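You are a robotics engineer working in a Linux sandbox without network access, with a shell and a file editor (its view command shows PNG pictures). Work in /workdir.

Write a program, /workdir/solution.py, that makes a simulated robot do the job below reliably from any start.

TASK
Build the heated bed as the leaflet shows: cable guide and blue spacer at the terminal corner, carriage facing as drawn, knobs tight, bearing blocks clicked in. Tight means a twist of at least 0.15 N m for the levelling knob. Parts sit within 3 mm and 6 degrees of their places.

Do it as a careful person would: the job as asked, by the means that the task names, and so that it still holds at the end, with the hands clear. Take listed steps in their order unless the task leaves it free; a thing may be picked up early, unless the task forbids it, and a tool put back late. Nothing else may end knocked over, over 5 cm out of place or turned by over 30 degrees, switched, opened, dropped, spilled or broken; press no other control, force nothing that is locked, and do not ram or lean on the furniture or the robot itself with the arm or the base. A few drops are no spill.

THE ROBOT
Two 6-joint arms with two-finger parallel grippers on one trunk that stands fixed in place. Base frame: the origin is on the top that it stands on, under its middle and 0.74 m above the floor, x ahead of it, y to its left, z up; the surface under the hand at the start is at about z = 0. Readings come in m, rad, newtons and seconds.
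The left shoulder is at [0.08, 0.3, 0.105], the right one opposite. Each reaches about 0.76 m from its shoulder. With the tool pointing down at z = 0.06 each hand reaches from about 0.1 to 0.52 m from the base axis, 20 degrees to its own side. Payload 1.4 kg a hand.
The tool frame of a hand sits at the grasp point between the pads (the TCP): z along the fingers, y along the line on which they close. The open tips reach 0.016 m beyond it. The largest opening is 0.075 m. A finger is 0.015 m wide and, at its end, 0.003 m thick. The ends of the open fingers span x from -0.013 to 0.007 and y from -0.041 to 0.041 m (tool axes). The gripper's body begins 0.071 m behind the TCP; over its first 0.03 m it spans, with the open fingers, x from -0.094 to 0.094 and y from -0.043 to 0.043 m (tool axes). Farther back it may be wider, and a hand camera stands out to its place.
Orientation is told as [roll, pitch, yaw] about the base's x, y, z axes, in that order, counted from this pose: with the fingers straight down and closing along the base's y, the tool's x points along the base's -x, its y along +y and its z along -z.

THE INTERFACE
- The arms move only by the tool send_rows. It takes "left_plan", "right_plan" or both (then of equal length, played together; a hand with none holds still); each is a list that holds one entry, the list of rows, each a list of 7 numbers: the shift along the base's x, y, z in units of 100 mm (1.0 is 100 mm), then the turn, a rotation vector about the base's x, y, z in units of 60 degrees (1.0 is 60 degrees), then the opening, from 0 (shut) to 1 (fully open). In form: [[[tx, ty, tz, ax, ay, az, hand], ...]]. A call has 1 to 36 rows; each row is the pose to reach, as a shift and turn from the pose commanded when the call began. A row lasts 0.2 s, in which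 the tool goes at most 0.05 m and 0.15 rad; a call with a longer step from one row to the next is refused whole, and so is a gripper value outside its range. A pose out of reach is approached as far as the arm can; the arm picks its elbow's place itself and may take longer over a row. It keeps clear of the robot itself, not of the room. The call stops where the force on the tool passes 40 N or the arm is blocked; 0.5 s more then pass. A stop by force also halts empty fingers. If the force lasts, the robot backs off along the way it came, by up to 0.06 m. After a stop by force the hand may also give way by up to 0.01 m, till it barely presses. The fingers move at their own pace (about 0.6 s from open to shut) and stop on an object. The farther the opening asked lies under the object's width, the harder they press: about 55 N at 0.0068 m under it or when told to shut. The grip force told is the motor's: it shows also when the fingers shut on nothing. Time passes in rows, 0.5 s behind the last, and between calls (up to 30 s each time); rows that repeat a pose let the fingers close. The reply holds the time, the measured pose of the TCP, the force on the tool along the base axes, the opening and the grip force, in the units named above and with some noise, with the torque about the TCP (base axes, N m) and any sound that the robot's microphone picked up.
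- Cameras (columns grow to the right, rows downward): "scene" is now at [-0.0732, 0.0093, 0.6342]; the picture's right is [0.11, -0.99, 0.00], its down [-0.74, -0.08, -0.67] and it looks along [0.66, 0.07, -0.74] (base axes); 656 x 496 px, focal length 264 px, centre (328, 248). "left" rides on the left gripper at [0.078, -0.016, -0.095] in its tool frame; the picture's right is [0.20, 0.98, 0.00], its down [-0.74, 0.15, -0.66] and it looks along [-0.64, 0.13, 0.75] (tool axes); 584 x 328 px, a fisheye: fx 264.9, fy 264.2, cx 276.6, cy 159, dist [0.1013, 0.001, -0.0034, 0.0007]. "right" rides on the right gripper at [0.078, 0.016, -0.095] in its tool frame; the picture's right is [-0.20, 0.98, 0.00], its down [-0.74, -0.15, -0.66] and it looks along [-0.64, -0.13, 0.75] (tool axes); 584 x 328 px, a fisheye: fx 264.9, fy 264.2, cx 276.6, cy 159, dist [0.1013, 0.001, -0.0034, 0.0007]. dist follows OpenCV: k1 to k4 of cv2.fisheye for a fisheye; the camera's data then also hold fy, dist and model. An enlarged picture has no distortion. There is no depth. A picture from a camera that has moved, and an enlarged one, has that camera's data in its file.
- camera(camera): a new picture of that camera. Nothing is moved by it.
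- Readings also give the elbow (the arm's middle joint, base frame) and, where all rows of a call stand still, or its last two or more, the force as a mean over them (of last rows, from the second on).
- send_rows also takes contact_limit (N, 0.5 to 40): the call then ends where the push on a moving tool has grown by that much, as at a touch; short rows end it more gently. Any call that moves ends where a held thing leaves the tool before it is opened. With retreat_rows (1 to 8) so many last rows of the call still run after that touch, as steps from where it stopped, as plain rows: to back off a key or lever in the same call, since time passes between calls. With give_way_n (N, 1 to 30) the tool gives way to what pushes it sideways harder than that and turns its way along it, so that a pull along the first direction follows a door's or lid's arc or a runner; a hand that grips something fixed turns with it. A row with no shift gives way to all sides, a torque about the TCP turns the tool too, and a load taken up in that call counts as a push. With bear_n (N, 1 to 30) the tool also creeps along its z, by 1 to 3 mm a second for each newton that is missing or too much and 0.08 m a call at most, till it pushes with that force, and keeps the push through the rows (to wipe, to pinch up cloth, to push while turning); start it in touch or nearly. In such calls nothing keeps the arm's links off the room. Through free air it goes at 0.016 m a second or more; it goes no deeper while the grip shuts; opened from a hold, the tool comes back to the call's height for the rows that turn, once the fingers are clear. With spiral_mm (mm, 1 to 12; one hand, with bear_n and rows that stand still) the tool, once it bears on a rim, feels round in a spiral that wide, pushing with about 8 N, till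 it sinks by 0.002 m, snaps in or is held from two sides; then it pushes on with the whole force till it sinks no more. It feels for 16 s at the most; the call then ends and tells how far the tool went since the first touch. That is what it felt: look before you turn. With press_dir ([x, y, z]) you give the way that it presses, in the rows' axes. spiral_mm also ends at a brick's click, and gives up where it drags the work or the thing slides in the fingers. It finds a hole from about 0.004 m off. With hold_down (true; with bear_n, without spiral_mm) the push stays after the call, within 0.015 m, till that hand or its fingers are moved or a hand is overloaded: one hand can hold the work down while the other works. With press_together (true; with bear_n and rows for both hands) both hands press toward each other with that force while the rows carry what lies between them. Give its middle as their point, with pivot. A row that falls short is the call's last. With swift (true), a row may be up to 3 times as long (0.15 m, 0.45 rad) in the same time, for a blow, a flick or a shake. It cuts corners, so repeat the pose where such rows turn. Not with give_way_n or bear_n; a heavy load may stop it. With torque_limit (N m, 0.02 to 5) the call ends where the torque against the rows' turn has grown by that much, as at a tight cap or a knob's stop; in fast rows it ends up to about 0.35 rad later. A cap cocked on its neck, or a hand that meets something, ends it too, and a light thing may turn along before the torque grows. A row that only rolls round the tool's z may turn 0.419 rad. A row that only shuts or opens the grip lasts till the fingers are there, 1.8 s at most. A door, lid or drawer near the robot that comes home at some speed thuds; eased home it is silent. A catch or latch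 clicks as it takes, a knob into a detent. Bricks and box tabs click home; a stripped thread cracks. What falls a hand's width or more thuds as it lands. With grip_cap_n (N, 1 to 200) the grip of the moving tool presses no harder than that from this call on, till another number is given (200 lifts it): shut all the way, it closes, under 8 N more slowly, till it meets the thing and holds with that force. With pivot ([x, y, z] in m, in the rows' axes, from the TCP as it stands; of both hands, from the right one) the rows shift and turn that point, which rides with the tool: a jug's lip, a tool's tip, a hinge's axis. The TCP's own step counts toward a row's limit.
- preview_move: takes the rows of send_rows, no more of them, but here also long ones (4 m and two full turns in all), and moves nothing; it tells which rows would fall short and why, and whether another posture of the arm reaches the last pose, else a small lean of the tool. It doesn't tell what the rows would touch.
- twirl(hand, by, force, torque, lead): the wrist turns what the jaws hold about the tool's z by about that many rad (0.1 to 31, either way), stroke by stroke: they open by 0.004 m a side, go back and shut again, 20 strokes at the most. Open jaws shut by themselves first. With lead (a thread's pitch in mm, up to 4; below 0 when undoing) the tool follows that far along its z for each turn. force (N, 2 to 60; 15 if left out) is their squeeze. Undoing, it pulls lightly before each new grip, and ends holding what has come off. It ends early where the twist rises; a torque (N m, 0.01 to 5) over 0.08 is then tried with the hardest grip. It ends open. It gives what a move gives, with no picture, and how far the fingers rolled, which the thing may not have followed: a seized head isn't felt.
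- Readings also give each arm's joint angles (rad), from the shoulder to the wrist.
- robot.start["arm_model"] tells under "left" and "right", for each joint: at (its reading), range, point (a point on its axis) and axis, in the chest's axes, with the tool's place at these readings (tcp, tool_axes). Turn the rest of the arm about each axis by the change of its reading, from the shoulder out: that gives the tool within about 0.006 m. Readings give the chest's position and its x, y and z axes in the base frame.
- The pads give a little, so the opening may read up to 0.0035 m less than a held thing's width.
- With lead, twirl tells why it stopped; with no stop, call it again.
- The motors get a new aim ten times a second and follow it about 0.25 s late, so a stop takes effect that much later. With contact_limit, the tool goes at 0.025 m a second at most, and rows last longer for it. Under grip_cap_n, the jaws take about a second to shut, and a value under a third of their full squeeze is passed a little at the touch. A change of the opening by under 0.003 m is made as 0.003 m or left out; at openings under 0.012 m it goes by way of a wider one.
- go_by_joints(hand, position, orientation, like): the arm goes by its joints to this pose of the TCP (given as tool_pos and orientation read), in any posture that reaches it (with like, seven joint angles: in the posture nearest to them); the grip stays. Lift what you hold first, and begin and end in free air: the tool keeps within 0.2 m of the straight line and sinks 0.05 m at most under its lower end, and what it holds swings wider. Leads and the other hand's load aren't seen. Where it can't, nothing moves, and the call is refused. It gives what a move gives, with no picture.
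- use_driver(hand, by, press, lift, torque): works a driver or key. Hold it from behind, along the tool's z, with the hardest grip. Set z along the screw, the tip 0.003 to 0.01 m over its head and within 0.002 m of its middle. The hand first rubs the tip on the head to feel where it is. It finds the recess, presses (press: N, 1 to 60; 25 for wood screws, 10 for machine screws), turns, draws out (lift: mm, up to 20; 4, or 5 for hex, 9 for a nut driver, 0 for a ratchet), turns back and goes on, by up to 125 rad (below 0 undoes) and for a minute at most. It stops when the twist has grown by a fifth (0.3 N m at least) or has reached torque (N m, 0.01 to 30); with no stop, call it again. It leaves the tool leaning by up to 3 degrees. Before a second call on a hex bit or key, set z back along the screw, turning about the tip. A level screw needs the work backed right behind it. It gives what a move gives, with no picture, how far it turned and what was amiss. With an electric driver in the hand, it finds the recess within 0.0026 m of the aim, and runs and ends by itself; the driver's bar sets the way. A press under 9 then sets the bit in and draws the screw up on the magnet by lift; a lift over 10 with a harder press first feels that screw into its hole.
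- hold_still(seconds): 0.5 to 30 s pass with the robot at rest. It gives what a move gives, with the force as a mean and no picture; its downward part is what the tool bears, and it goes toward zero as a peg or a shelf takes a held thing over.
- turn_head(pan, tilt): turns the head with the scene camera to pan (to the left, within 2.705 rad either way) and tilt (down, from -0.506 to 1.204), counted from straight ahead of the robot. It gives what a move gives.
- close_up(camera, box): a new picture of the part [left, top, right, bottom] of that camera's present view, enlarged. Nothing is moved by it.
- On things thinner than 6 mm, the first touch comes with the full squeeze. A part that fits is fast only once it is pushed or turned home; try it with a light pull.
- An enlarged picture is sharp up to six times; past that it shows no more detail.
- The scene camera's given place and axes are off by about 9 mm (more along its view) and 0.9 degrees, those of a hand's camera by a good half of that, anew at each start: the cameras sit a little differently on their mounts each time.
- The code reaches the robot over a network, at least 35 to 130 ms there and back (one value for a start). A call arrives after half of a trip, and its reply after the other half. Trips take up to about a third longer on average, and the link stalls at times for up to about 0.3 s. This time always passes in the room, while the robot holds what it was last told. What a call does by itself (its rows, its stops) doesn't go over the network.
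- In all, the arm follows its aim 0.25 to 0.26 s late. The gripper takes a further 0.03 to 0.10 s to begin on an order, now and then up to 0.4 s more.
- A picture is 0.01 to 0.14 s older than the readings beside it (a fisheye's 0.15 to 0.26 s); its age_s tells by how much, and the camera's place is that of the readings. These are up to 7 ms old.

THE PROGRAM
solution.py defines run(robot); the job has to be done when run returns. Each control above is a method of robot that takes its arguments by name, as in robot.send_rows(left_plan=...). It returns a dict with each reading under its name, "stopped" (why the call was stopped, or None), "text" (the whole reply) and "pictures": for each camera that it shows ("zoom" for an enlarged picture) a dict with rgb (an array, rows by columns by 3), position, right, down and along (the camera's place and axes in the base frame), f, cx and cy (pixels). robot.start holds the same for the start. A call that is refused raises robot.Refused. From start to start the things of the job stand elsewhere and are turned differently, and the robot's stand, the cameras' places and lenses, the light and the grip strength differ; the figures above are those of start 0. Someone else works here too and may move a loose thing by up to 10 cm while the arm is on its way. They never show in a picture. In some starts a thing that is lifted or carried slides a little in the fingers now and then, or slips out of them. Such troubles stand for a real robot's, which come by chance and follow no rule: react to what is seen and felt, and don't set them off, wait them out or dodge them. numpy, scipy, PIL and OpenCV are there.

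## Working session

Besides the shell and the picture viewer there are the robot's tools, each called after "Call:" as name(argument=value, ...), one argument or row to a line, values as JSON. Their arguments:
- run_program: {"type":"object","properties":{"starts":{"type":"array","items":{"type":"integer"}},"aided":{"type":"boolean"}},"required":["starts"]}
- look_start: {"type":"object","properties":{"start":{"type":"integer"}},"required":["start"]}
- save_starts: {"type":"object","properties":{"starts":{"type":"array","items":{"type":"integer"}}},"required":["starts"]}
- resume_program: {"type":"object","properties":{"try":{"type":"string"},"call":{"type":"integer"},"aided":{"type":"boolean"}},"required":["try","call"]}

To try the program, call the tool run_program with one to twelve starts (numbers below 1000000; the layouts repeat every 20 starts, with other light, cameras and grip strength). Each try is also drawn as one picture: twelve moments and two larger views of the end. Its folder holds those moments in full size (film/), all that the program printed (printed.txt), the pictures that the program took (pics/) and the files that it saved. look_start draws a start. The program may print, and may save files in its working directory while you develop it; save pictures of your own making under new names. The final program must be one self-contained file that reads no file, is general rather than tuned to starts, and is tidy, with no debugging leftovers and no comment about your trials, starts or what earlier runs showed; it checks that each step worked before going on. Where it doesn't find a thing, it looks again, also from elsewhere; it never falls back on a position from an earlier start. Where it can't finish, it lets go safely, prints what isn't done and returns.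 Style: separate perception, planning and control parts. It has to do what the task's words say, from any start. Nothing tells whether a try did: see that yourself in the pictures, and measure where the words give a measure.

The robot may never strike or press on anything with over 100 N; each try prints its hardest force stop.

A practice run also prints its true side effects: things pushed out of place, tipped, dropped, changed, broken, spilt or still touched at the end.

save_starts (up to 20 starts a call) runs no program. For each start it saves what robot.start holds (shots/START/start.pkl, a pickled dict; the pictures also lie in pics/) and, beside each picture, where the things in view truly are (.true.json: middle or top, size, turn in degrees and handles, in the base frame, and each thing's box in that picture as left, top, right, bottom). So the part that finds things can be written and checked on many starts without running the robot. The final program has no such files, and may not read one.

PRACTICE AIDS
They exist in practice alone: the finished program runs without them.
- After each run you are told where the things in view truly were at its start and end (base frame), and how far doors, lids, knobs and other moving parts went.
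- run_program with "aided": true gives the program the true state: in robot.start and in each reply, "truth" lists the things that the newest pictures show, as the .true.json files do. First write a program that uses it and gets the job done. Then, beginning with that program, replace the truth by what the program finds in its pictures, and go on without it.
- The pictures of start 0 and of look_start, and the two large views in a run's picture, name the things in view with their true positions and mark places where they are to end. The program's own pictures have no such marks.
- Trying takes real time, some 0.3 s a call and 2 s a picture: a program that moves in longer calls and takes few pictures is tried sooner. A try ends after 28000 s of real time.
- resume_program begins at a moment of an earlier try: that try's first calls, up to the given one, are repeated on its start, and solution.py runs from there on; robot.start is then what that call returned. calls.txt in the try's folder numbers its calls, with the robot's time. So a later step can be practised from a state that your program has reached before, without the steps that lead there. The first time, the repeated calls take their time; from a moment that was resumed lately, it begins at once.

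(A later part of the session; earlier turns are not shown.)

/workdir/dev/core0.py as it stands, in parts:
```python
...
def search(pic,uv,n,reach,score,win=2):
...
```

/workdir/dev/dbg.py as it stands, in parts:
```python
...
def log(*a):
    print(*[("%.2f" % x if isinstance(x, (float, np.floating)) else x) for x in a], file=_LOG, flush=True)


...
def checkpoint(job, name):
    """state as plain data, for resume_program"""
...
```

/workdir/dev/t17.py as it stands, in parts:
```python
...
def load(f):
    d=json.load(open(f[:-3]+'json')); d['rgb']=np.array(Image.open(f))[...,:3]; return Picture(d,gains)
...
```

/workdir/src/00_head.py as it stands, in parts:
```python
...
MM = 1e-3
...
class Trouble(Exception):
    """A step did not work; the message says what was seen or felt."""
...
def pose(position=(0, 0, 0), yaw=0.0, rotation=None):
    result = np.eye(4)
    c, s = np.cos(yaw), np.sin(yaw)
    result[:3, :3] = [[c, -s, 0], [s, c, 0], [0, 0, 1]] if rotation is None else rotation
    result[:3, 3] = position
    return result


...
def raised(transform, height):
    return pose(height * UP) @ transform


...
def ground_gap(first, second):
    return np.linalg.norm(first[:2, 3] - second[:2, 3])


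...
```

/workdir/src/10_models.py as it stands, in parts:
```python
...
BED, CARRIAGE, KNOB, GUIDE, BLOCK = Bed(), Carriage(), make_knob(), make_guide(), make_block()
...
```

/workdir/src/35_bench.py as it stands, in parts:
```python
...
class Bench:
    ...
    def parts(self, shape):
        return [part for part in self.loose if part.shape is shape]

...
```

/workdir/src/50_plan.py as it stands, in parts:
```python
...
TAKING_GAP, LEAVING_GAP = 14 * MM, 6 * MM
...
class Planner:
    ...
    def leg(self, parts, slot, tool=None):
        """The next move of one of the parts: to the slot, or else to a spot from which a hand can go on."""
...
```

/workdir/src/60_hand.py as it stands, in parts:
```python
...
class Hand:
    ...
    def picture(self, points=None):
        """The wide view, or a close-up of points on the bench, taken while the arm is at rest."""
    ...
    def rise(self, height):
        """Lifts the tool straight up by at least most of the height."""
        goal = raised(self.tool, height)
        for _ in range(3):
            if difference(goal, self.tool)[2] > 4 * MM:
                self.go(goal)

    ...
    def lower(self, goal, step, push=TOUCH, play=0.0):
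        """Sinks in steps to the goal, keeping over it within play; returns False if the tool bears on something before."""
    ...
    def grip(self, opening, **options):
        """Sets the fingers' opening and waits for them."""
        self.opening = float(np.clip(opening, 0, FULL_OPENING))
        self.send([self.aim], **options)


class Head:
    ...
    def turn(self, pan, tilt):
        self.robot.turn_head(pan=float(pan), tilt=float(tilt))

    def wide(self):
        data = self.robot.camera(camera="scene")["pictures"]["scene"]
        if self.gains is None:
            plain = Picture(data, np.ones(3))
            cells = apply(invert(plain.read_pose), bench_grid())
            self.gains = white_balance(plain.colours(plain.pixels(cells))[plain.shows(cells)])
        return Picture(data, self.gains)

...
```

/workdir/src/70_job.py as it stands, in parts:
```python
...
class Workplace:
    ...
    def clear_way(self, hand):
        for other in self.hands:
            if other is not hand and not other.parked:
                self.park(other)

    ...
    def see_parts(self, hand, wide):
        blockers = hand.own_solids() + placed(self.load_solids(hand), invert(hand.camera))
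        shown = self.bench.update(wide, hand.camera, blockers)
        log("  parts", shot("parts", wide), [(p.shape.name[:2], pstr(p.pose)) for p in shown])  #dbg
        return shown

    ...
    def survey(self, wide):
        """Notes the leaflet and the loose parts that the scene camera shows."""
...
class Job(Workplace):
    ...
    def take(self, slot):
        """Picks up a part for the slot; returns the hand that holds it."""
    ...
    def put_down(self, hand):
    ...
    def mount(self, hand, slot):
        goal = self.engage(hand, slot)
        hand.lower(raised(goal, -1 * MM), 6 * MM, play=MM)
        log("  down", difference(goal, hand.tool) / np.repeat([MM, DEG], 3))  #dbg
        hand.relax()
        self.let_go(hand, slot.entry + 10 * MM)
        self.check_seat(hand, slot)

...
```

```bash
cd /workdir && cat src/70_job.py
```

```text
# ----------------------------------------------------------------------------
# Job
# ----------------------------------------------------------------------------

Load = namedtuple("Load", "part in_tool width leg")
PART_COUNTS = {GUIDE: 1, SHORT_SPACER: 1, TALL_SPACER: 3, CARRIAGE: 1, KNOB: 4, BLOCK: 3}
# Views of the bed for calibrating: swing and reach beside the bed's middle, height, yaw and tilt of the tool.
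CALIBRATION_VIEWS = ((0, -0.04, 0.13, 0, 15), (0.2, -0.08, 0.08, -60, 5), (0.05, -0.05, 0.075, -95, 0),
                     (0, -0.15, 0.09, -20, -8), (0, 0.02, 0.08, 15, 28), (-0.2, -0.08, 0.08, 65, 5),
                     (0.1, -0.1, 0.1, 30, 10), (-0.1, -0.02, 0.09, -30, 20))
# Where a part is tried over its place, in mm along and across the hand's heading.
ENTRY_PROBES = ((0, 0), (0, 0), (-1, 0), (1, 0), (0, -1), (0, 1), (-2, 0), (2, 0))


def leeway(shift, height, lean, turn):
    """Standard deviations of a guessed pose, given in mm and degrees."""
    return np.array([shift * MM, shift * MM, height * MM, lean * DEG, lean * DEG, turn * DEG])


def around(point, radius):
    return point + radius * np.vstack([np.eye(3), -np.eye(3)])


class Workplace:
    """The robot at its bench: looks at things and moves the hands through free air."""

    def __init__(self, robot):
        self.robot, self.head, self.bench = robot, Head(robot), Bench()
        self.hands = [Hand(robot, "right"), Hand(robot, "left")]
        self.planner = Planner(self.bench, [hand.arm for hand in self.hands], self.permits)

    def hand_of(self, arm):
        return next(hand for hand in self.hands if hand.arm is arm)

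    def permits(self, arm, postures):
        hand = self.hand_of(arm)
        self.clear_way(hand)
        return hand.permits(postures)

    # Moving

    def body(self, hand):
        if hand.load:
            return loaded_body(hand.width, hand.load.part.shape, hand.load.in_tool)
        return hand_body(round(max(hand.opening, hand.width), 3))

    def clear_way(self, hand):
        for other in self.hands:
            if other is not hand and not other.parked:
                self.park(other)

    def travel(self, hand, joints, **options):
        """Takes the hand to a posture on a way that clears what is known to be on the bench."""
        path = [joints]
        if self.bench.bed is not None:
            path = self.planner.route(hand.arm, hand.joints, joints, self.body(hand), hand.load and hand.load.part)
        hand.parked = False
        hand.move(path, **options)

    def posture(self, hand, swing, reach, height, yaw=0.0, tilt=10 * DEG):
        """The joint angles for a tool pose given about the arm's own axis, drawn in till it is in reach."""
        radii = np.arange(reach, 0.17, -0.01)
        joints, room = hand.arm.solve([tool_pose(hand.arm.foot + [r * np.cos(swing), r * np.sin(swing), height],
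                                                 swing + yaw, tilt) for r in radii])
        return joints[np.argmax(room > JOINT_MARGIN)]

    def park(self, hand):
        self.travel(hand, self.posture(hand, np.sign(hand.arm.foot[1]) * 70 * DEG, 0.22, 0.15))
        hand.parked = True

    def hover(self, hand, tool, height):
        """Comes down to a pose over the tool's, as high as asked or as the arm can."""
        self.clear_way(hand)
        heights = np.arange(height + 15 * MM, 0, -5 * MM)
        joints, room = hand.arm.solve([raised(tool, h) for h in heights])
        top = np.argmax(room > 0.04)
        self.travel(hand, joints[top])
        hand.go(raised(tool, min(height, heights[top] - 8 * MM)), hold=1)

    # Seeing

    def fit(self, hand, shape, guess, pictures, leeway, reaches, blockers=()):
        """A shape's pose on the bench, fitted to pictures of the hand's camera."""
        to_camera = invert(hand.camera)
        blockers = hand.own_solids() + placed(blockers, to_camera)
        fit = fit_pose(pictures, to_camera @ guess, shape.outline, blockers, leeway, reaches)
        log("  fit", shape.name, [shot(shape.name, p, (fit.pose, shape.outline, blockers)) for p in pictures], pstr(guess), "->", pstr(hand.camera @ fit.pose), fit.support, fit.count, np.sqrt(np.diag(fit.spread))[:3] / MM)  #dbg
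        return fit._replace(pose=hand.camera @ fit.pose)

    def load_solids(self, hand):
        return placed(hand.load.part.shape.solids, hand.tool @ hand.load.in_tool) if hand.load else []

    def see_flat(self, hand, shape, guess, wide, blockers):
        """Fits the bed or the carriage near where it is thought to be, or else searches the picture for it."""
        fit = self.fit(hand, shape, guess, [wide], leeway(8, 3, 1, 3), (24, 14, 8, 5, 3, 3), blockers)
        if fit.support > 0.7 and fit.count > 40:
            return fit
        fit = find_flat(shape, wide, hand.camera, hand.own_solids() + placed(blockers, invert(hand.camera)),
                        leeway(8, 3, 1, 4))
        if not fit:
            raise Trouble(f"the {shape.name} is not where it was")
        return fit._replace(pose=hand.camera @ fit.pose)

    def see_bed(self, hand, wide, close=None):
        """The bed's pose as this hand sees it now."""
        load = self.load_solids(hand)
        fit = self.see_flat(hand, BED, self.bench.bed, wide, load + self.bench.mounted_solids(self.bench.bed))
        if close:
            fit = self.fit(hand, BED, fit.pose, [wide, close], leeway(2, 2, 0.5, 1), (5, 3, 2),
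                           load + self.bench.mounted_solids(fit.pose))
        self.bench.bed = levelled(fit.pose)
        return fit.pose

    def see_parts(self, hand, wide):
        blockers = hand.own_solids() + placed(self.load_solids(hand), invert(hand.camera))
        shown = self.bench.update(wide, hand.camera, blockers)
        log("  parts", shot("parts", wide), [(p.shape.name[:2], pstr(p.pose)) for p in shown])  #dbg
        return shown

    def find_bed(self):
        """Finds the bed with the scene camera and sets that camera right by it."""
        for pan, tilt in ((0, 1.0), (0.5, 0.9), (-0.5, 0.9), (0, 0.8)):
            self.head.turn(pan, tilt)
            wide = self.head.wide()
            rough = find_flat(BED, wide, wide.read_pose, [], leeway(10, 15, 1.2, 4))
            if rough:
                close = self.head.zoom(wide, wide.pixels(rough.pose[:3, 3]), 0.75 * 1.3 * wide.size[1] / wide.f / 0.37)
                fit = fit_pose([close], rough.pose, BED.outline, [], leeway(5, 10, 1, 1), (8, 5, 3, 2))
                self.bench.bed = levelled(wide.read_pose @ fit.pose)
                self.head.error = invert(wide.read_pose) @ self.bench.bed @ invert(fit.pose)
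                log("bed", shot("scene", close, (fit.pose, BED.outline, [])), pstr(wide.read_pose @ fit.pose), fit.support)  #dbg
                return wide
        raise Trouble("the heated bed is not to be seen")

    def survey(self, wide):
        """Notes the leaflet and the loose parts that the scene camera shows."""
        camera = self.head.camera(wide)
        bed = placed(BED.rough[:1], invert(camera) @ self.bench.bed)
        surfaces = surface_map(wide, camera, bed)
        if self.bench.leaflet is None:
            self.bench.leaflet = find_leaflet(surfaces)
        if self.missing(CARRIAGE):
            place, share = match_plan(surfaces, carriage_plan, 0.19, np.arange(0, 90, 5) * DEG)
            if share > 0.45:
                self.bench.loose.append(Part(CARRIAGE, place))
        coloured = np.max([shape.colour(wide.rgb) for shape in SMALL_SHAPES], axis=0) > 0.3
        pixels = np.array([pixel for pixel in np.argwhere(coloured & (wide.cover(bed) == 0))[:, ::-1]
                           if not self.bench.out_of_bounds(wide.ground_point(camera, pixel, 0.01))]).reshape(-1, 2)
        for _ in range(8):
            if len(pixels) < 4:
                break
            first = pixels[np.argmin(pixels.sum(1))]
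            group = pixels[(abs(pixels - first) < wide.size / 4.5).all(1)]
            middle = (group.min(0) + group.max(0)) / 2
            close = self.head.zoom(wide, middle, 2.8)
            shown = self.bench.update(close, camera, [])
            log("  tile", shot("tile", close), [(p.shape.name[:2], pstr(p.pose)) for p in shown])  #dbg
            pixels = pixels[(abs(pixels - middle) > wide.size / 6.5).any(1)]

    def missing(self, shape):
        mounted = sum(slot.shape is shape for slot in self.bench.mounted)
        return max(0, PART_COUNTS[shape] - mounted - len(self.bench.parts(shape)))

    def calibrate(self, hand):
        """Learns how the arm and its camera differ from their readings, from views of the bed."""
        self.clear_way(hand)
        bed, views = self.bench.bed, []
        away = bed[:3, 3] - hand.arm.foot
        swing, reach = np.arctan2(away[1], away[0]), min(np.linalg.norm(away), 0.46)
        for aside, farther, height, yaw, tilt in CALIBRATION_VIEWS:
            self.travel(hand, self.posture(hand, swing + aside, reach + farther, height, yaw * DEG, tilt * DEG), hold=2)
            wide = hand.picture()
            fit = self.fit(hand, BED, bed, [wide], leeway(20, 20, 3.5, 3.5), (50, 35, 20, 10, 6, 4, 3, 2))
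            if fit.support > 0.75 and fit.count > 100:
                views.append((hand.joints, bed @ invert(fit.pose) @ hand.camera))
                misfits = hand.arm.calibrate(views)
                log("  misfits", misfits, hand.arm.errors[:6] / DEG, hand.arm.errors[6:9] / MM, hand.arm.errors[12:15] / MM)  #dbg
                if (misfits < 4).sum() >= 6:
                    return
        if len(views) < 4:
            raise Trouble(f"the {hand.side} hand's camera does not make out the bed")


class Job(Workplace):
    """The steps of the leaflet."""

    def prepare(self):
        for hand in self.hands:
            self.park(hand)
        self.survey(self.find_bed())
        log("leaflet", self.bench.leaflet is not None and pstr(self.bench.leaflet), {s.name: self.missing(s) for s in PART_COUNTS})  #dbg
        for hand in reversed(self.hands):
            self.calibrate(hand)

    def examine(self, hand, part, slot):
        """Measures a part that lies before the hand's camera."""
        shape, wide = part.shape, hand.picture()
        if shape is CARRIAGE:
            fit = find_flat(shape, wide, hand.camera, hand.own_solids(), leeway(8, 3, 1, 4))
            if not fit:
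                self.bench.loose.remove(part)
                raise Trouble("the carriage is not where it was")
            part.pose = hand.camera @ fit.pose
            guesses, pictures = [part.pose], [wide, hand.picture(around(part.pose[:3, 3], 0.05))]
        else:
            if part not in self.see_parts(hand, wide):
                if part in self.bench.loose:
                    self.bench.loose.remove(part)
                raise Trouble(f"the {shape.name} is not where it was")
            centre = apply(part.pose, shape.centre)
            pictures = [hand.picture(around(centre, shape.radius + 6 * MM))]
            turns = {BLOCK: range(0, 180, 30), GUIDE: (0, -20, 20, 180), KNOB: (0, 10, 20)}.get(shape, [0])
            guesses = [part.pose @ pose(shape.centre) @ pose(yaw=turn * DEG) @ pose(-shape.centre) for turn in turns]
        turn = 12 if shape.period else 0.01
        fits = [self.fit(hand, shape, guess, pictures, leeway(4, 2, 0.3, turn), (30, 20, 12, 7, 4, 3) if shape is not CARRIAGE else (5, 3, 3))
                for guess in guesses]
        fit = max(fits, key=lambda fit: fit.support)
        if fit.support < 0.65:
            raise Trouble(f"the {shape.name} can't be made out")
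        part.pose = fit.pose

    def take(self, slot):
        """Picks up a part for the slot; returns the hand that holds it."""
        shape = slot.shape
        leg = self.planner.leg(self.bench.parts(shape), slot)
        for _ in range(3):
            hand, part = self.hand_of(leg.take.hold.arm), leg.part
            log("leg", slot.name, hand.side, leg.take.hold.yaw, leg.take.hold.tilt / DEG, pstr(part.pose), "relay" if not leg.slot else "", pstr(leg.leave.place), leg.take.merit, leg.leave.merit)  #dbg
            hand.opening = grip_width(shape, leg.take.hold) + TAKING_GAP
            self.hover(hand, leg.take.tool, LOOK_HEIGHT)
            self.examine(hand, part, slot)
            height, part.pose = part.pose[2, 3], levelled(part.pose)
            leg = self.planner.leg([part], slot, hand.tool)
            change = difference(leg.take.tool, hand.tool)
            if leg.take.hold.arm is hand.arm and np.linalg.norm(change[:2]) < 0.02 and np.linalg.norm(change[3:]) < 0.3:
                break
        else:
            raise Trouble(f"no settled way to take the {shape.name}")
        width, turn = grip_width(shape, leg.take.hold), 3 if shape.period else 0.01
        part.pose, goal = raised(part.pose, height), raised(leg.take.tool, height)
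        hand.opening = width + TAKING_GAP
        hand.go(raised(goal, shape.height - GRIPS[shape].point[2] * MM + 6 * MM))
        hand.centre(goal, 2 * MM, 3)
        if not hand.lower(raised(goal, 1.0 * MM), 8 * MM):
            raise Trouble(f"the fingers met something on their way to the {shape.name}")
        hand.centre(goal, 1.0 * MM, 3, slack=1.5 * MM)
        close = hand.picture(around(apply(part.pose, shape.centre), min(shape.radius + 5 * MM, 0.05)))
        fit = self.fit(hand, shape, part.pose, [close], leeway(2, 1.5, 0.3, turn), (20, 10, 5, 3))
        if fit.support < 0.55 or ground_gap(fit.pose, part.pose) > 4 * MM:
            raise Trouble(f"the {shape.name} has moved")
        hand.grip(0, grip_cap_n=GRIPS[shape].squeeze)
        if not min(GRIPS[shape].widths.values()) * MM - 5 * MM < hand.width < width + 2 * MM:
            hand.grip(width + TAKING_GAP)
            raise Trouble(f"the fingers did not close on the {shape.name}")
        in_tool = invert(hand.tool) @ fit.pose
        in_tool[1, 3] -= apply(in_tool, np.array(GRIPS[shape].point) * MM)[1]
        hand.load = Load(part, in_tool, hand.width, leg)
        self.bench.loose.remove(part)
        hand.rise(18 * MM)
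        return hand

    def see_load(self, hand, pictures):
        """Measures how the part lies in the fingers."""
        shape = hand.load.part.shape
        fit = self.fit(hand, shape, hand.tool @ hand.load.in_tool, pictures,
                       leeway(1, 0.7, 0.7, 4 if shape.period else 0.01), (12, 6, 4, 3))
        if fit.support < 0.4:
            raise Trouble(f"the {shape.name} is not seen in the fingers")
        log("  in tool", pstr(hand.load.in_tool), "->", pstr(invert(hand.tool) @ fit.pose))  #dbg
        hand.load = hand.load._replace(in_tool=invert(hand.tool) @ fit.pose)

    def let_go(self, hand, height):
        hand.grip(grip_width(hand.load.part.shape, hand.load.leg.take.hold) + LEAVING_GAP)
        hand.load = None
        hand.rise(height)

    def put_down(self, hand):
        part, place = hand.load.part, hand.load.leg.leave.place
        self.hover(hand, place @ invert(hand.load.in_tool), 12 * MM)
        self.see_load(hand, [hand.picture(around(apply(hand.tool @ hand.load.in_tool, part.shape.centre), min(part.shape.radius + 5 * MM, 0.05)))])
        goal = place @ invert(hand.load.in_tool)
        hand.lower(raised(goal, -3 * MM), 3 * MM, 4.0)
        part.pose = levelled(hand.tool @ hand.load.in_tool)
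        self.bench.loose.append(part)
        self.let_go(hand, part.shape.height + 5 * MM)

    def sight(self, hand, slot, twin):
        """Measures the held part and the bed; returns the tool's pose for the part seated as its twin."""
        held = apply(hand.tool @ hand.load.in_tool, slot.shape.hull.corners)
        seat = apply(self.bench.bed, slot.seat[:3, 3])
        wide = hand.picture()
        if slot.shape is CARRIAGE:
            close = hand.picture(around(seat + 0.02 * UP, 0.06))
            self.see_load(hand, [wide, close])
        else:
            close = hand.picture(np.vstack([held, around(seat, 0.025)]))
            self.see_load(hand, [close])
        return self.see_bed(hand, wide, close) @ twin @ invert(hand.load.in_tool)

    def engage(self, hand, slot):
        """Lowers the part till it has entered its place; returns the tool's pose for the part seated."""
        twin = invert(self.bench.bed) @ hand.load.leg.leave.place
        self.hover(hand, self.bench.bed @ twin @ invert(hand.load.in_tool), slot.entry + ENTRY_GAP)
        goal = self.sight(hand, slot, twin)
        for aside in ENTRY_PROBES:
            hand.go(raised(goal, slot.entry + 4 * MM), hold=1)
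            goal = self.sight(hand, slot, twin)
            points = apply(hand.load.in_tool, STUDS if slot.shape is CARRIAGE else np.zeros(3))
            aim = pose(apply(pose(yaw=tool_yaw(goal)), np.r_[aside, 0] * MM)) @ goal
            ok = hand.centre(raised(aim, slot.entry + 2.5 * MM), 0.45 * MM, 6, points, 1.5 * MM)
            log("  centred", ok, ((apply(aim, points) - apply(hand.tool, points)) / MM).ravel())  #dbg
            if hand.lower(raised(aim, slot.entry - 3.2 * MM), 2 * MM):
                return goal
            log("  STALL", ((apply(aim, points) - apply(hand.tool, points)) / MM).ravel())  #dbg
            hand.rise(ENTRY_GAP)
        raise Trouble(f"the {slot.name} does not go on")

    def check_seat(self, hand, slot):
        """Looks whether the part sits in its place."""
        wide = hand.picture()
        seat = self.bench.bed @ slot.seat
        close = hand.picture(around(apply(seat, slot.shape.centre), min(slot.shape.radius + 15 * MM, 0.06)))
        self.bench.mounted.append(slot)
        bed = self.see_bed(hand, wide, close)
        fit = self.fit(hand, slot.shape, bed @ slot.seat, [close], leeway(1, 2, 1, 5 if slot.shape.period else 0.01), (10, 6, 4, 3),
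                       placed(BED.studs, bed))
        log("  seat", slot.name, motion_vector(invert(bed @ slot.seat) @ fit.pose) / np.repeat([MM, DEG], 3))  #dbg

    def mount(self, hand, slot):
        goal = self.engage(hand, slot)
        hand.lower(raised(goal, -1 * MM), 6 * MM, play=MM)
        log("  down", difference(goal, hand.tool) / np.repeat([MM, DEG], 3))  #dbg
        hand.relax()
        self.let_go(hand, slot.entry + 10 * MM)
        self.check_seat(hand, slot)

    def see_knob(self, hand, place):
        """The middle of the underside of a knob that sits on its stud near this place."""
        close = hand.picture(around(place + KNOB.centre, 0.032))
        fit = max((self.fit(hand, KNOB, pose(place, turn * DEG), [close], leeway(3, 2, 0.5, 12), (30, 20, 12, 7, 4, 3))
                   for turn in (0, 10, 20)), key=lambda fit: fit.support)
        if fit.support < 0.55:
            raise Trouble("the knob is not seen on its stud")
        return fit.pose[:3, 3]

    def tighten(self, slot):
        place = apply(self.bench.bed, slot.seat[:3, 3]) + 5 * MM * UP
        sweep = self.planner.sweep(place)
        hand = self.hand_of(sweep.arm)
        log("sweep", hand.side, len(sweep.tools), lean_of(sweep.tools[0]) / DEG, sweep.merit)  #dbg
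        hand.opening = SWEEP_OPENING
        self.hover(hand, pose(place) @ sweep.tools[0], 20 * MM)
        home = None
        for stroke in range(24):
            place = self.see_knob(hand, place)
            home = place if home is None else np.r_[home[:2], place[2] - 0.8 * MM * len(sweep.tools) * SWEEP_STEP / (2 * np.pi)]
            tools = pose(place) @ sweep.tools
            if stroke == 0:
                hand.centre(tools[0], 2 * MM, 3)
            ok = hand.centre(tools[0], 2 * MM, 6, slack=2 * MM)
            log("stroke", stroke, place / MM, ok, difference(tools[0], hand.tool) / np.repeat([MM, DEG], 3), truth_knob())  #dbg
            hand.grip(35 * MM, grip_cap_n=200)
            stroke = tools.copy()
            stroke[:, :3, 3] += np.linspace(hand.tool[:3, 3] - tools[0, :3, 3], home - place, len(tools))
            if hand.follow(hand.arm.solve(stroke[1:])[0], torque_limit=0.17):
                return hand, tools
            hand.grip(SWEEP_OPENING)
            hand.move(hand.arm.solve(tools[::3])[0][::-1], hold=1, pace=3, swift=True)

    def fill(self, slot):
        for _ in range(4):
            hand = self.take(slot)
            checkpoint(self, "held " + slot.name)  #dbg
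            if hand.load.leg.slot:
                return self.mount(hand, slot)
            self.put_down(hand)

    def steps(self):
        return [sorted(step, key=lambda slot: -ground_gap(self.bench.bed @ slot.seat, pose(self.hands[0].arm.foot)))
                for step in self.bench.steps]
```

```bash
cd /workdir && cat dev/dbg.py dev/build.py dev/x3.py dev/lg.sh dev/lib.py dev/t16.py; ls runs | tail -5; ls runs/029*; cat runs/029*/printed.txt | tail -20
```

```text
import pickle, time, traceback
from PIL import Image
np.set_printoptions(precision=2, suppress=True, linewidth=200)
_LOG = open("log.txt", "a")
_T0 = time.time()
_N = [0, 0]
LAST = [None]


def log(*a):
    print(*[("%.2f" % x if isinstance(x, (float, np.floating)) else x) for x in a], file=_LOG, flush=True)


def pstr(T):
    return "[%.1f %.1f %.1f | %.1f %.1f]" % (*(T[:3, 3] / MM), yaw_of(T) / DEG, lean_of(T) / DEG)


def trace(hand, aims, options):
    r = hand.reply
    T = hand.tool
    log("   .%d t%.1f %s n%d lag%s at%s y%.1f F%s w%.1f/%.0f" % (_N[1], r["time"], hand.side[0], len(aims), ((hand.aim - hand.motors) / DEG).round(1), (T[:3, 3] / MM).round(1), tool_yaw(T) / DEG, hand.force, hand.width / MM, r[hand.side + "_finger_force"]), "Tz%.2f" % r[hand.side + "_ft_torque"][2],
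        options or "", (r["stopped"] or "")[:90], [l for l in r["text"].splitlines() if not re.match(r"time|left|right|chest|head|stops so|stopped", l)] or "")


def shot(name, pic, *fits):
    im = pic.rgb.clip(0, 255).astype("u1").copy()
    for T, outline, blockers in fits:
        for r in match_edges(pic, T, outline, list(blockers), 3):
            u = pic.pixels(apply(T, r[:3]))
            cv2.circle(im, tuple(int(v) for v in u.round()), 1, (0, 255, 0) if r[7] > 0 and abs((u - r[3:5]) @ r[5:7]) < 1.2 else (255, 0, 255), -1)
    _N[0] += 1
    Image.fromarray(im).save("d%03d_%s.jpg" % (_N[0], name.replace(" ", "_")), quality=90)
    return "d%03d" % _N[0]


class Counted:
    def __init__(s, robot):
        s._r = robot
        s.start = robot.start
        s.Refused = robot.Refused

    def __getattr__(s, k):
        f = getattr(s._r, k)

        def g(**kw):
            r = f(**kw)
            _N[1] += 1
            LAST[0] = r
            return r
        return g


_SHAPES = {s.name: s for s in (BED, CARRIAGE) + SMALL_SHAPES}
_SAVED = []


def _pack(x, job):
    if isinstance(x, Shape):
        return ("@shape", x.name)
    if isinstance(x, Arm):
        return ("@arm", [h.arm for h in job.hands].index(x))
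    if isinstance(x, Part):
        return ("@part", x.shape.name, x.pose)
    if isinstance(x, Slot):
        return ("@slot", x.name)
    if isinstance(x, tuple) and hasattr(x, "_fields"):
        return ("@nt", type(x).__name__, [_pack(v, job) for v in x])
    return x


def _unpack(x, job):
    if isinstance(x, tuple) and x and isinstance(x[0], str):
        if x[0] == "@shape":
            return _SHAPES[x[1]]
        if x[0] == "@arm":
            return job.hands[x[1]].arm
        if x[0] == "@part":
            return Part(_SHAPES[x[1]], x[2])
        if x[0] == "@slot":
            return slot_named(job, x[1])
        if x[0] == "@nt":
            return globals()[x[1]](*[_unpack(v, job) for v in x[2]])
    return x


def slot_named(job, name):
    return next(s for step in job.bench.steps for s in step if s.name == name)


def checkpoint(job, name):
    """state as plain data, for resume_program"""
    d = dict(calls=_N[1], time=max(h.reply.get("time", 0) for h in job.hands), bed=job.bench.bed, leaflet=job.bench.leaflet, head=(job.head.error, job.head.gains),
             loose=[(p.shape.name, p.pose) for p in job.bench.loose], mounted=[s.name for s in job.bench.mounted],
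             hands=[dict(errors=h.arm.errors, aim=h.aim, sag=h.sag, joints=h.joints, opening=h.opening, parked=h.parked, width=h.width, load=_pack(h.load, job)) for h in job.hands])
    if not _SAVED:
        _SAVED.append(1)
        pickle.dump(job.robot.start, open("ck_start.pkl", "wb"))
    pickle.dump(d, open("ck_%s.pkl" % name.replace(" ", "_"), "wb"))
    log("CHECKPOINT", name, "calls", _N[1], "time", d["time"], "real %.0f" % (time.time() - _T0))


def restore(robot, start, d):
    reply = robot.start
    robot.start = start
    _N[1] = d["calls"]
    job = Job(robot)
    job.bench.bed, job.bench.leaflet = d["bed"], d["leaflet"]
    job.head.error, job.head.gains = d["head"]
    job.bench.loose += [Part(_SHAPES[n], p) for n, p in d["loose"]]
    job.bench.mounted += [slot_named(job, n) for n in d["mounted"]]
    reply = robot.hold_still(seconds=0.5)
    for h, e in zip(job.hands, d["hands"]):
        h.arm.set_errors(e["errors"])
        h.opening, h.parked, h.load, h.joints = e["opening"], e["parked"], _unpack(e.get("load"), job), e["joints"]
        h.note(reply)
        h.aim, h.sag = e["aim"], e["sag"]
    return job


def begin(robot):
    robot = Counted(robot)
    if CK:
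        return restore(robot, *CK)
    job = Job(robot)
    job.prepare()
    checkpoint(job, "prepared")
    return job


def truth_knob():
    return [(x["name"][:3], x["centre"], x["yaw"], x["tilt"]) for x in (LAST[0].get("truth") or []) if ("knob" in x["name"] or "heated" in x["name"]) and x["centre"][2] > 0.01]
"""build.py [extra.py ...] [ck.pkl]: dev build (with debug, optionally with an embedded checkpoint); build.py final: stripped"""
import sys,glob,re,os,pickle,zlib,base64
import numpy as np
os.chdir('/workdir')
files=sorted(glob.glob('src/*.py'))
if sys.argv[1:]==['final']:
    s=''.join(open(f).read() for f in files)
    s=''.join(l for l in s.splitlines(True) if '#dbg' not in l)
else:
    s=''.join(open(f).read() for f in files+['dev/dbg.py']+[a for a in sys.argv[1:] if a.endswith('.py')])
    ck=[a for a in sys.argv[1:] if a.endswith('.pkl')]
    if ck:
        d=pickle.load(open(ck[0],'rb')); st=pickle.load(open(os.path.dirname(ck[0])+'/ck_start.pkl','rb'))
        st.pop('truth',None)
        for k,p in st['pictures'].items():
            r=np.zeros_like(p['rgb']); 
            if k!='scene': r[:120,150:420]=p['rgb'][:120,150:420]
            p['rgb']=r
        blob=base64.b64encode(zlib.compress(pickle.dumps((st,d)))).decode()
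        s+='\nimport base64, zlib\nCK = pickle.loads(zlib.decompress(base64.b64decode("%s")))\n'%blob
        print('resume at call',d['calls'],'of',os.path.dirname(ck[0]))
    else: s+='\nCK = None\n'
compile(s,'solution.py','exec');open('solution.py','w').write(s);print(len(s.splitlines()),'lines')


def run(robot):
    job = begin(robot)
    try:
        for step in job.steps()[:5]:
            for slot in step:
                if slot.name not in [s.name for s in job.bench.mounted]:
                    job.fill(slot)
                    checkpoint(job, slot.name)
                    if slot.shape is KNOB:
                        job.tighten(slot)
                        checkpoint(job, "knob stop")
                        return
    except Exception:
        log(traceback.format_exc())
        print("failed")
#!/bin/bash
# lg.sh run [from-pattern]
cut -c1-${W:-230} runs/$1*/log.txt | sed -e 's/  */ /g' | grep -v '^ parts\|^ tile'
import sys,glob,pickle,json,time
sys.path.insert(0,'/workdir/dev')
from mont import mont
for _f in sorted(glob.glob('/workdir/src/*.py')): exec(compile(open(_f).read(),_f,'exec'))
np.set_printoptions(precision=2,suppress=True,linewidth=170)
def startof(s): return pickle.load(open(f'/workdir/shots/{s}/start.pkl','rb'))
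def truthof(s): return json.load(open(f'/workdir/shots/{s}/pics/000_scene.true.json'))['things']
def readtool(rd,h): return pose(rd[h+'_tool_pos'],rotation=Rotation.from_euler('xyz',rd[h+'_orientation']).as_matrix()@FINGERS_DOWN)
def armof(st,h): return Arm(st['arm_model'][h],np.array(st['chest position']),invert(readtool(st,h))@camera_pose(st['pictures'][h]))
def overlay(pic,T,outline,blockers=(),reach=3,im=None):
    im=pic.rgb.clip(0,255).astype('u1').copy() if im is None else im
    m=match_edges(pic,T,outline,list(blockers),reach)
    for r in m:
        u=pic.pixels(apply(T,r[:3]));e=abs((u-r[3:5])@r[5:7])
        cv2.circle(im,tuple(u.round().astype(int)),1,(0,255,0) if r[7]>0 and e<1.2 else (255,0,255),-1)
    return im
from t14 import *
NAME['bed carriage']=CARRIAGE
def benchof(s):
    T=truthof(s);b=Bench()
    for t in T:
        if t['name']=='heated bed': b.bed=tp(t)
        elif t['name']=='leaflet': b.leaflet=tp(t)@pose(yaw=90*DEG)@pose([-.0965,0,0])
        else: b.loose.append(Part(NAME[t['name']],tp(t)@pose([0,-.0085*(t['name']=='cable guide'),0])))
    return b
if __name__=='__main__':
  for s in map(int,sys.argv[1:]):
    st=startof(s);b=benchof(s);arms=[armof(st,h) for h in('right','left')];P=Planner(b,arms,lambda a,j:True);out=[];t0=time.time()
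    for step in make_slots():
        for slot in sorted(step,key=lambda sl:-ground_gap(b.bed@sl.seat,pose(arms[0].foot))):
            for k in range(4):
                if not b.parts(slot.shape): out.append('none');break
                try: leg=P.leg(b.parts(slot.shape),slot)
                except Trouble as e: out.append('!!'+str(e));break
                A=leg.take.hold.arm
                out.append('%s%s:%s%.0f(%.1f,%.1f)'%('' if leg.slot else '>',slot.name[:2],'RL'[arms.index(A)],leg.take.hold.tilt/DEG,leg.take.merit,leg.leave.merit))
                load=placed(slot.shape.rough,invert(grasp_offset(slot.shape,leg.take.hold)))
                q=A.solve([raised(leg.take.tool,.02),raised(leg.leave.tool,(slot.entry if leg.slot else 0)+.012)])[0]
                try: path=P.route(A,q[0],q[1],loaded_body(.02,slot.shape,invert(grasp_offset(slot.shape,leg.take.hold))),leg.part);out[-1]+='p%d'%len(path)
                except Trouble as e: out[-1]+='!!route'
                if leg.slot: b.loose.remove(leg.part);b.mounted.append(slot);break
                leg.part.pose=leg.leave.place
    print(s,'%.0fs'%(time.time()-t0),*out,flush=True)
027_start0
028_start0
028_start21
028_start42
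029_start0
calls.txt
ck_cable_guide.pkl
ck_held_cable_guide.pkl
ck_prepared.pkl
ck_start.pkl
d001_scene.jpg
d002_tile.jpg
d003_tile.jpg
d004_tile.jpg
d005_heated_bed.jpg
d006_heated_bed.jpg
d007_heated_bed.jpg
d008_heated_bed.jpg
d009_heated_bed.jpg
d010_heated_bed.jpg
d011_heated_bed.jpg
d012_heated_bed.jpg
d013_heated_bed.jpg
d014_heated_bed.jpg
d015_heated_bed.jpg
d016_heated_bed.jpg
d017_heated_bed.jpg
d018_parts.jpg
d019_cable_guide.jpg
d020_cable_guide.jpg
d021_cable_guide.jpg
d022_cable_guide.jpg
d023_cable_guide.jpg
d024_cable_guide.jpg
d025_heated_bed.jpg
d026_heated_bed.jpg
d027_heated_bed.jpg
d028_cable_guide.jpg
d029_heated_bed.jpg
d030_heated_bed.jpg
d031_heated_bed.jpg
d032_heated_bed.jpg
d033_heated_bed.jpg
d034_heated_bed.jpg
d035_cable_guide.jpg
d036_parts.jpg
d037_blue_spacer.jpg
film
film.png
log.txt
pics
printed.txt
solution.py
failed
```

View /workdir/start0/pics/000_scene.png

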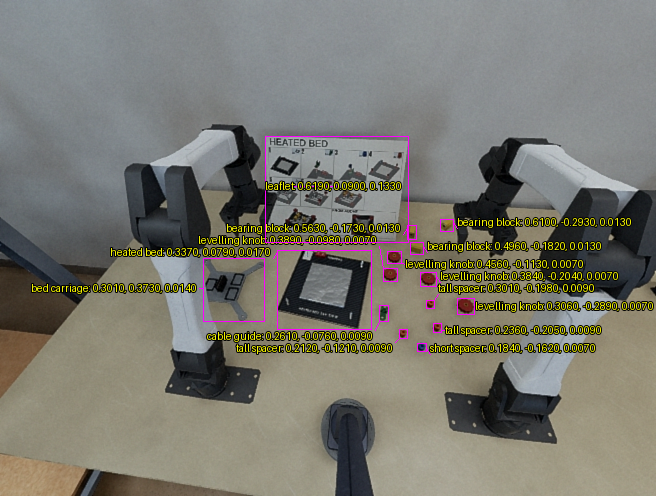

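```bash
cd /workdir && W=200 bash dev/lg.sh 029 | sed -n '/CHECKPOINT prepared/,$p'; cat dev/t14.py; ls pics | head -50
```

```text
CHECKPOINT prepared calls 44 time 50.10 real 46
leg cable guide left 90 8.00 [258.7 -95.5 -0.0 | -105.0 0.0] [440.0 129.3 4.0 | -98.1 0.0] 0.79 0.15
 .45 t56.0 r n22 lag[ 0. -0.3 0.3 0.3 0.3 0.5] at[ 132.5 -505.8 149.5] y-70.3 F[ 0.5 -1.4 0.7] w75.0/0 Tz0.07 
 .46 t61.9 l n26 lag[-0.1 0.9 -0.9 -0.1 0.4 -0. ] at[272.4 -97.1 77.1] y-14.9 F[-3.2 6.3 -2.4] w32.2/0 Tz-0.07 
 .47 t62.8 l n2 lag[-0.4 -0.5 -0.2 -0.4 -0.5 -0.6] at[274.9 -98.8 61.7] y-14.9 F[ 1.3 -3.2 0.4] w32.2/0 Tz0.01 
 fit cable guide ['d019'] [260.4 -96.7 0.0 | -105.0 0.0] -> [259.5 -97.2 2.5 | -101.6 0.2] 0.98 179 [0.01 0.06 0.1 ]
 fit cable guide ['d020'] [261.6 -94.0 0.0 | -125.0 0.0] -> [259.5 -97.2 2.5 | -101.6 0.2] 0.98 179 [0.01 0.06 0.1 ]
 fit cable guide ['d021'] [260.1 -99.7 0.0 | -85.0 0.0] -> [259.5 -97.2 2.5 | -101.6 0.2] 0.98 179 [0.01 0.06 0.1 ]
 fit cable guide ['d022'] [276.8 -101.1 0.0 | 75.0 0.0] -> [273.1 -100.1 10.7 | 84.4 0.4] 0.29 49 [0.03 0.15 0.25]
 .51 t64.8 l n1 lag[-0.4 1.1 -0. -0.4 0.3 0.3] at[ 276.9 -100.8 45.4] y-11.8 F[-0.2 -1.7 2.7] w32.2/0 Tz-0.08 
 .52 t65.5 l n1 lag[-0.4 0.7 0.6 -1. -0.5 0.4] at[ 277.1 -100.5 38.1] y-11.7 F[0.6 0.1 0.8] w32.2/0 Tz-0.05 
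 .53 t66.4 l n1 lag[ 0. -0.6 0.8 -1. -0.5 0.3] at[ 277.7 -101.6 33.9] y-11.6 F[ 1.2 -1.1 -0.1] w32.2/0 Tz0.00 
 .54 t67.2 l n1 lag[ 0. 0.9 -0.4 -0.2 -0.5 0.4] at[ 276.8 -100.1 24.4] y-11.6 F[ 4. -4.8 1.2] w32.2/0 Tz-0.03 
 fit cable guide ['d023'] [259.5 -97.2 2.5 | -101.6 0.0] -> [258.9 -96.9 1.6 | -101.8 0.6] 0.83 174 [0.02 0.07 0.1 ]
 .56 t69.0 l n1 lag[ 0. 0.9 -0.5 -0.2 -0.5 0.1] at[ 276.7 -100.2 24.2] y-11.3 F[ 2.3 -3.2 2.3] w17.4/17 Tz-0.01 {'grip_cap_n': 20} 
 .57 t69.8 l n1 lag[ 0.1 -1.2 -0.7 0.2 -0.5 0.1] at[276.3 -99.9 40.4] y-11.3 F[-0.2 0.6 -3.8] w17.4/17 Tz-0.03 
CHECKPOINT held cable guide calls 57 time 69.80 real 60
 .58 t72.0 l n8 lag[-0.2 -1.1 0.2 0.3 -0.8 -0.3] at[462.5 127.5 85.8] y-7.6 F[ 6. -2.4 0.7] w17.4/17 Tz0.06 
 .59 t73.0 l n2 lag[ 0.1 -0.9 0.5 -0.6 -0.5 0.5] at[458.8 127. 66.6] y-7.8 F[ 4.2 -0.7 0.9] w17.4/16 Tz0.00 
 fit cable guide ['d024'] [440.9 129.6 44.2 | -98.3 0.0] -> [440.6 129.6 44.6 | -98.4 0.4] 0.82 98 [0.02 0.09 0.14]
 in tool [21.0 0.2 19.9 | -89.5 172.6] -> [21.2 0.2 19.4 | -89.4 172.3]
 fit heated bed ['d025'] [343.9 57.1 0.0 | -98.1 0.0] -> [344.0 57.2 0.4 | -98.2 0.5] 0.99 285 [0.11 0.11 0.46]
 fit heated bed ['d026', 'd027'] [344.0 57.2 0.4 | -98.2 0.5] -> [344.1 57.2 0.6 | -98.2 0.3] 0.96 478 [0.06 0.06 0.25]
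 .62 t74.2 l n2 lag[ 0.1 -1.4 0.7 -1. 0.5 0.3] at[457.3 126.7 58.2] y-7.6 F[ 5.4 -1.2 0.9] w17.4/17 Tz-0.02 
 fit cable guide ['d028'] [439.1 129.3 36.1 | -98.2 0.4] -> [439.1 129.3 36.1 | -98.2 0.4] 0.79 99 [0.02 0.09 0.13]
 in tool [21.2 0.2 19.4 | -89.4 172.3] -> [21.2 0.1 19.4 | -89.4 172.2]
 fit heated bed ['d029'] [344.1 57.2 0.0 | -98.2 0.0] -> [343.8 57.4 0.8 | -98.2 0.4] 0.99 300 [0.1 0.1 0.39]
 fit heated bed ['d030', 'd031'] [343.8 57.4 0.8 | -98.2 0.4] -> [343.9 57.4 0.9 | -98.2 0.3] 0.98 473 [0.06 0.06 0.21]
 .65 t75.3 l n1 lag[ 0.1 -1.2 0.6 -0.7 0.4 -0.4] at[458.7 126.4 60. ] y-7.6 F[ 7. -2.7 1.3] w17.4/16 Tz0.01 
 .66 t76.1 l n1 lag[-0.3 0.5 -0.4 0.5 0.5 -0.1] at[458.5 127. 59. ] y-7.9 F[-2.1 0. -0.7] w17.4/16 Tz0.01 
 centred True [ -0.23 -0.25 -31.64]
 .67 t76.9 l n1 lag[-0.2 0.3 0.7 -0.6 0.4 0.2] at[459.5 126.7 56.5] y-7.6 F[ 2.5 -1.5 3.6] w17.4/16 Tz-0.04 
 .68 t77.7 l n1 lag[ 0.1 -0.7 1.1 -1. 0.5 0.2] at[459.4 126.8 56.9] y-7.6 F[-0.3 1.6 0.8] w17.4/16 Tz-0.07 
 .69 t78.5 l n1 lag[ 0.2 0.6 1. -0.7 0.4 0.3] at[459.7 126.6 55.6] y-7.6 F[ 4.6 -0.8 4.8] w17.4/16 Tz-0.03 
 .70 t79.2 l n1 lag[0.2 0.6 1.2 0.3 0.3 0.3] at[460. 126.6 55.5] y-7.6 F[ 2.8 -0.6 4.4] w17.4/17 Tz-0.04 
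 .71 t80.0 l n1 lag[0.2 0.7 1.2 0.6 0.3 0.2] at[459.5 126.7 55.4] y-7.6 F[ 6.3 -1.6 5.4] w17.4/16 Tz-0.02 
 .72 t80.8 l n1 lag[0.2 0.8 0.8 0.7 0.4 0.3] at[457.7 127.2 53.3] y-7.6 F[1.2 0.4 1.5] w17.4/16 Tz-0.06 
 .73 t81.5 l n1 lag[ 0.2 0.5 0.8 -0.9 0.3 0.3] at[458. 127.2 46.3] y-7.6 F[-3.8 1.2 -0.2] w17.4/16 Tz0.03 
 .74 t82.3 l n1 lag[ 0.1 0.4 0.5 -0.8 0.3 0.3] at[457.8 126.9 39.6] y-7.7 F[-2.4 1. 0. ] w17.4/16 Tz0.01 
 .75 t83.1 l n1 lag[ 0.1 0.6 0.9 -1. 0.2 0.2] at[458.5 126.6 35.1] y-7.6 F[ 0.8 -1. 1.5] w17.4/16 Tz0.00 
 .76 t83.8 l n1 lag[-0. 0.7 0.7 -0.9 0.1 0.2] at[458.4 126. 30.5] y-7.7 F[ 0. -0.2 1.5] w17.4/16 Tz-0.02 
 .77 t84.6 l n1 lag[-0.3 0.9 0.3 -0.7 -0.6 0.3] at[458.2 126. 27.1] y-7.7 F[ 0.3 -0.2 1.4] w17.4/17 Tz0.00 
 .78 t85.4 l n1 lag[-0.2 0.8 -0.1 -0.8 -0.6 0.4] at[458.8 126.2 26.2] y-7.6 F[-5.8 2.3 0.5] w17.4/16 Tz-0.04 
 down [-0.59 0.65 1.18 0.01 0.12 0.02]
 .79 t86.3 l n2 lag[-0.1 -0. 0.1 -0.2 -0.3 0. ] at[458.8 126.2 26.7] y-7.6 F[-1.2 0.2 1. ] w17.4/16 Tz0.02 
 .80 t87.1 l n1 lag[-0.1 -0.1 0.2 -0.3 -0.1 0. ] at[459.3 126. 27.1] y-7.6 F[-3.5 1.8 -1.1] w24.4/0 Tz-0.03 
 .81 t88.2 l n2 lag[-0. -1.5 0.5 0.1 -0.1 0. ] at[461.4 125.7 65.1] y-7.5 F[ 7.4 -2.9 0.7] w24.4/0 Tz0.04 
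 fit heated bed ['d032'] [343.9 57.4 0.0 | -98.2 0.0] -> [344.4 57.3 1.7 | -98.1 0.6] 1.00 304 [0.11 0.11 0.43]
 fit heated bed ['d033', 'd034'] [344.4 57.3 1.7 | -98.1 0.6] -> [344.4 57.3 2.4 | -98.1 0.3] 0.96 477 [0.06 0.06 0.23]
 fit cable guide ['d035'] [440.5 129.5 5.8 | -98.1 0.3] -> [442.0 129.3 4.0 | -98.6 2.0] 0.99 139 [0.03 0.1 0.18]
 seat cable guide [-0.01 1.52 -1.9 -1.71 -0.74 -0.48]
CHECKPOINT cable guide calls 84 time 88.20 real 78
 preview [186.7 -187.2 13.0 | 105.0 165.0] every row is in reach
leg blue spacer left 0 15.00 [190.6 -188.0 0.0 | 0.0 0.0] [440.5 129.5 8.0 | -8.1 0.0] 0.86 -0.29
 .86 t92.4 l n12 lag[ 0.1 1.2 -1.1 0.7 -0.6 -0.5] at[ 187.9 -182.7 74. ] y-75.1 F[-2.2 9.8 -3.2] w30.4/0 Tz0.00 
 .87 t93.3 l n2 lag[-0.3 -0.6 -0.1 -0.6 0.4 -0.3] at[ 189.5 -184.2 58.9] y-75.1 F[ 0.4 -4.5 1.2] w30.4/0 Tz0.05 
 fit blue spacer ['d037'] [195.1 -203.0 0.0 | 0.0 0.0] -> [195.1 -203.0 0.0 | -0.0 0.0] 0.00 0 [4. 4. 2.]
Traceback (most recent call last):
 File "solution.py", line 1958, in run
 job.fill(slot)
 ~~~~~~~~^^^^^^
 File "solution.py", line 1808, in fill
 hand = self.take(slot)
 File "solution.py", line 1667, in take
 self.examine(hand, part, slot)
 ~~~~~~~~~~~~^^^^^^^^^^^^^^^^^^
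 File "solution.py", line 1655, in examine
 raise Trouble(f"the {shape.name} can't be made out")
<run_path>.Trouble: the blue spacer can't be made out

from lib import *
NAME={'cable guide':GUIDE,'short spacer':SHORT_SPACER,'tall spacer':TALL_SPACER,'levelling knob':KNOB,'bearing block':BLOCK}
def tp(t): return pose([*t['centre'][:2],0],t['yaw']*DEG)
def scenepic(d):
    p=Picture(d,np.ones(3));pts=apply(invert(p.read_pose),bench_grid());ok=p.shows(pts)
    return Picture(d,white_balance(p.colours(p.pixels(pts))[ok]))
if __name__=='__main__':
  for s in range(20):
    st=startof(s);T=truthof(s);pic=scenepic(st['pictures']['scene']);C=pic.read_pose;t0=time.time()
    out=[]
    for sh,nm in((BED,'heated bed'),(CARRIAGE,'bed carriage')):
        tr=[t for t in T if t['name']==nm]
        r,share=match_plan(surface_map(pic,C,[]),bed_plan if sh is BED else carriage_plan,.19,np.arange(0,90,5)*DEG)
        f=find_flat(sh,pic,C,[],[.01,.01,.015,.02,.02,.06])
        if tr: out.append('%s share %.2f d%.0f'%(nm[-3:],share,ground_gap(r,tp(tr[0]))/MM)+(' none' if f is None else ' fit d%.0f a%.0f s%.2f'%(ground_gap(C@f.pose,tp(tr[0]))/MM,wrap(yaw_of(C@f.pose)-yaw_of(tp(tr[0])))/DEG,f.support)))
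        else: out.append('%s hidden share %.2f %s'%(nm,share,f is not None))
    L,share=match_plan(surface_map(pic,C,[]),leaflet_plan,.28,np.arange(-40,41,2)*DEG);tr=[t for t in T if t['name']=='leaflet']
    if tr: out.append('leaf %.2f %s %.0f'%(share,(invert(tp(tr[0])@pose(yaw=90*DEG))@L)[:2,3]/MM,wrap(yaw_of(L)-tr[0]['yaw']*DEG-90*DEG)/DEG))
    print(s,'f%.0f'%pic.f,*out,'%.1fs'%(time.time()-t0),sep=' | ')
all0.png
all1.png
all2.png
all3.png
all4.png
m.png
```

```bash
cd /workdir && python3 - <<'EOF'
import re
s=open('src/70_job.py').read()
a=s.index('    def fill(self, slot):')
s=s[:a]+'''    def search(self, shape):
        """Looks for a part of this shape, from one place after another."""
        for pan, tilt in HEAD_VIEWS:
            if not self.bench.parts(shape):
                self.clear_way(None)
                self.head.turn(pan, tilt)
                self.survey(self.head.wide())
        if not self.bench.parts(shape):
            raise Trouble(f"no {shape.name} is to be seen")

    def recover(self):
        """Empties the hands, lifts them and looks at what lies before them."""
        for hand in self.hands:
            if hand.parked:
                continue
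            hand.load = None
            hand.grip(hand.width + LEAVING_GAP)
            hand.rise(50 * MM)
            self.see_parts(hand, hand.picture())

    def fill(self, slot):
        for _ in range(10):
            try:
                self.search(slot.shape)
                hand = self.take(slot)
                checkpoint(self, "held " + slot.name)  #dbg
                if hand.load.leg.slot:
                    return self.mount(hand, slot)
                self.put_down(hand)
            except Trouble as trouble:
                print(f"{slot.name}: {trouble}")
                log("TROUBLE", slot.name, trouble)  #dbg
                self.recover()
        raise Trouble(f"the {slot.name} could not be put in")

    def steps(self):
        return [sorted(step, key=lambda slot: -ground_gap(self.bench.bed @ slot.seat, pose(self.hands[0].arm.foot)))
                for step in self.bench.steps]
'''
s=s.replace('''# Where a part is tried''','''HEAD_VIEWS = ((0, 1.0), (-0.6, 1.0), (0.6, 1.0))
# Where a part is tried''')
s=s.replace("hand.lower(raised(goal, -1 * MM), 6 * MM, play=MM)","hand.lower(raised(goal, 4.5 * MM if slot.shape is KNOB else -1 * MM), 6 * MM, play=MM)")
open('src/70_job.py','w').write(s)
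EOF
python3 dev/build.py dev/x3.py runs/029_start0/ck_cable_guide.pkl
```

```text
resume at call 84 of runs/029_start0
1997 lines
```

Call:
resume_program(
  try="029_start0",
  call=84,
  aided=true,
)

```text
start 0: the program ran to its end; ended at 526 s after 402 calls; force stops 0; side effects: hb wheel2 is still touched; picture: runs/030_start0/film.png
truly, at the start (base frame, m): heated bed middle [0.337, 0.079, 0.017], turned -98.0 degrees; cable guide middle [0.261, -0.076, 0.009], turned -102.0 degrees; short spacer middle [0.184, -0.162, 0.007], turned -26.0 degrees; tall spacer middle [0.236, -0.205, 0.009], turned 34.0 degrees; tall spacer middle [0.212, -0.121, 0.009], turned -67.0 degrees; tall spacer middle [0.301, -0.198, 0.009], turned 10.0 degrees; bed carriage middle [0.301, 0.373, 0.014], turned 91.0 degrees; levelling knob middle [0.306, -0.289, 0.007], turned -72.0 degrees; levelling knob middle [0.456, -0.113, 0.007], turned -100.0 degrees; levelling knob middle [0.389, -0.098, 0.007], turned -151.0 degrees; levelling knob middle [0.384, -0.204, 0.007], turned 29.0 degrees; bearing block middle [0.496, -0.182, 0.013], turned 165.0 degrees; bearing block middle [0.563, -0.173, 0.013], turned 79.0 degrees; bearing block middle [0.61, -0.293, 0.013], turned 43.0 degrees; leaflet middle [0.619, 0.09, 0.133], turned -90.0 degrees
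truly, at the end (base frame, m): heated bed middle [0.334, 0.081, 0.017], turned -97.0 degrees; cable guide middle [0.438, 0.154, 0.012], turned -98.0 degrees; short spacer middle [0.428, 0.155, 0.015], turned -40.0 degrees; bed carriage middle [0.335, 0.081, 0.036], turned -97.0 degrees; levelling knob middle [0.306, -0.289, 0.007], turned -72.0 degrees; levelling knob middle [0.456, -0.113, 0.007], turned -100.0 degrees; levelling knob middle [0.429, 0.155, 0.032], turned -153.0 degrees; levelling knob middle [0.384, -0.204, 0.007], turned 29.0 degrees; bearing block middle [0.496, -0.182, 0.013], turned 165.0 degrees; bearing block middle [0.563, -0.173, 0.013], turned 79.0 degrees; bearing block middle [0.61, -0.293, 0.013], turned 43.0 degrees; leaflet middle [0.619, 0.09, 0.133], turned -90.0 degrees; filament guide middle [0.235, -0.802, 0.045], turned -90.0 degrees; spool roller middle [0.235, -0.854, 0.02], turned 0.0 degrees; roller rest middle [0.235, -0.86, 0.011], turned -90.0 degrees
blue spacer: the blue spacer can't be made out
```

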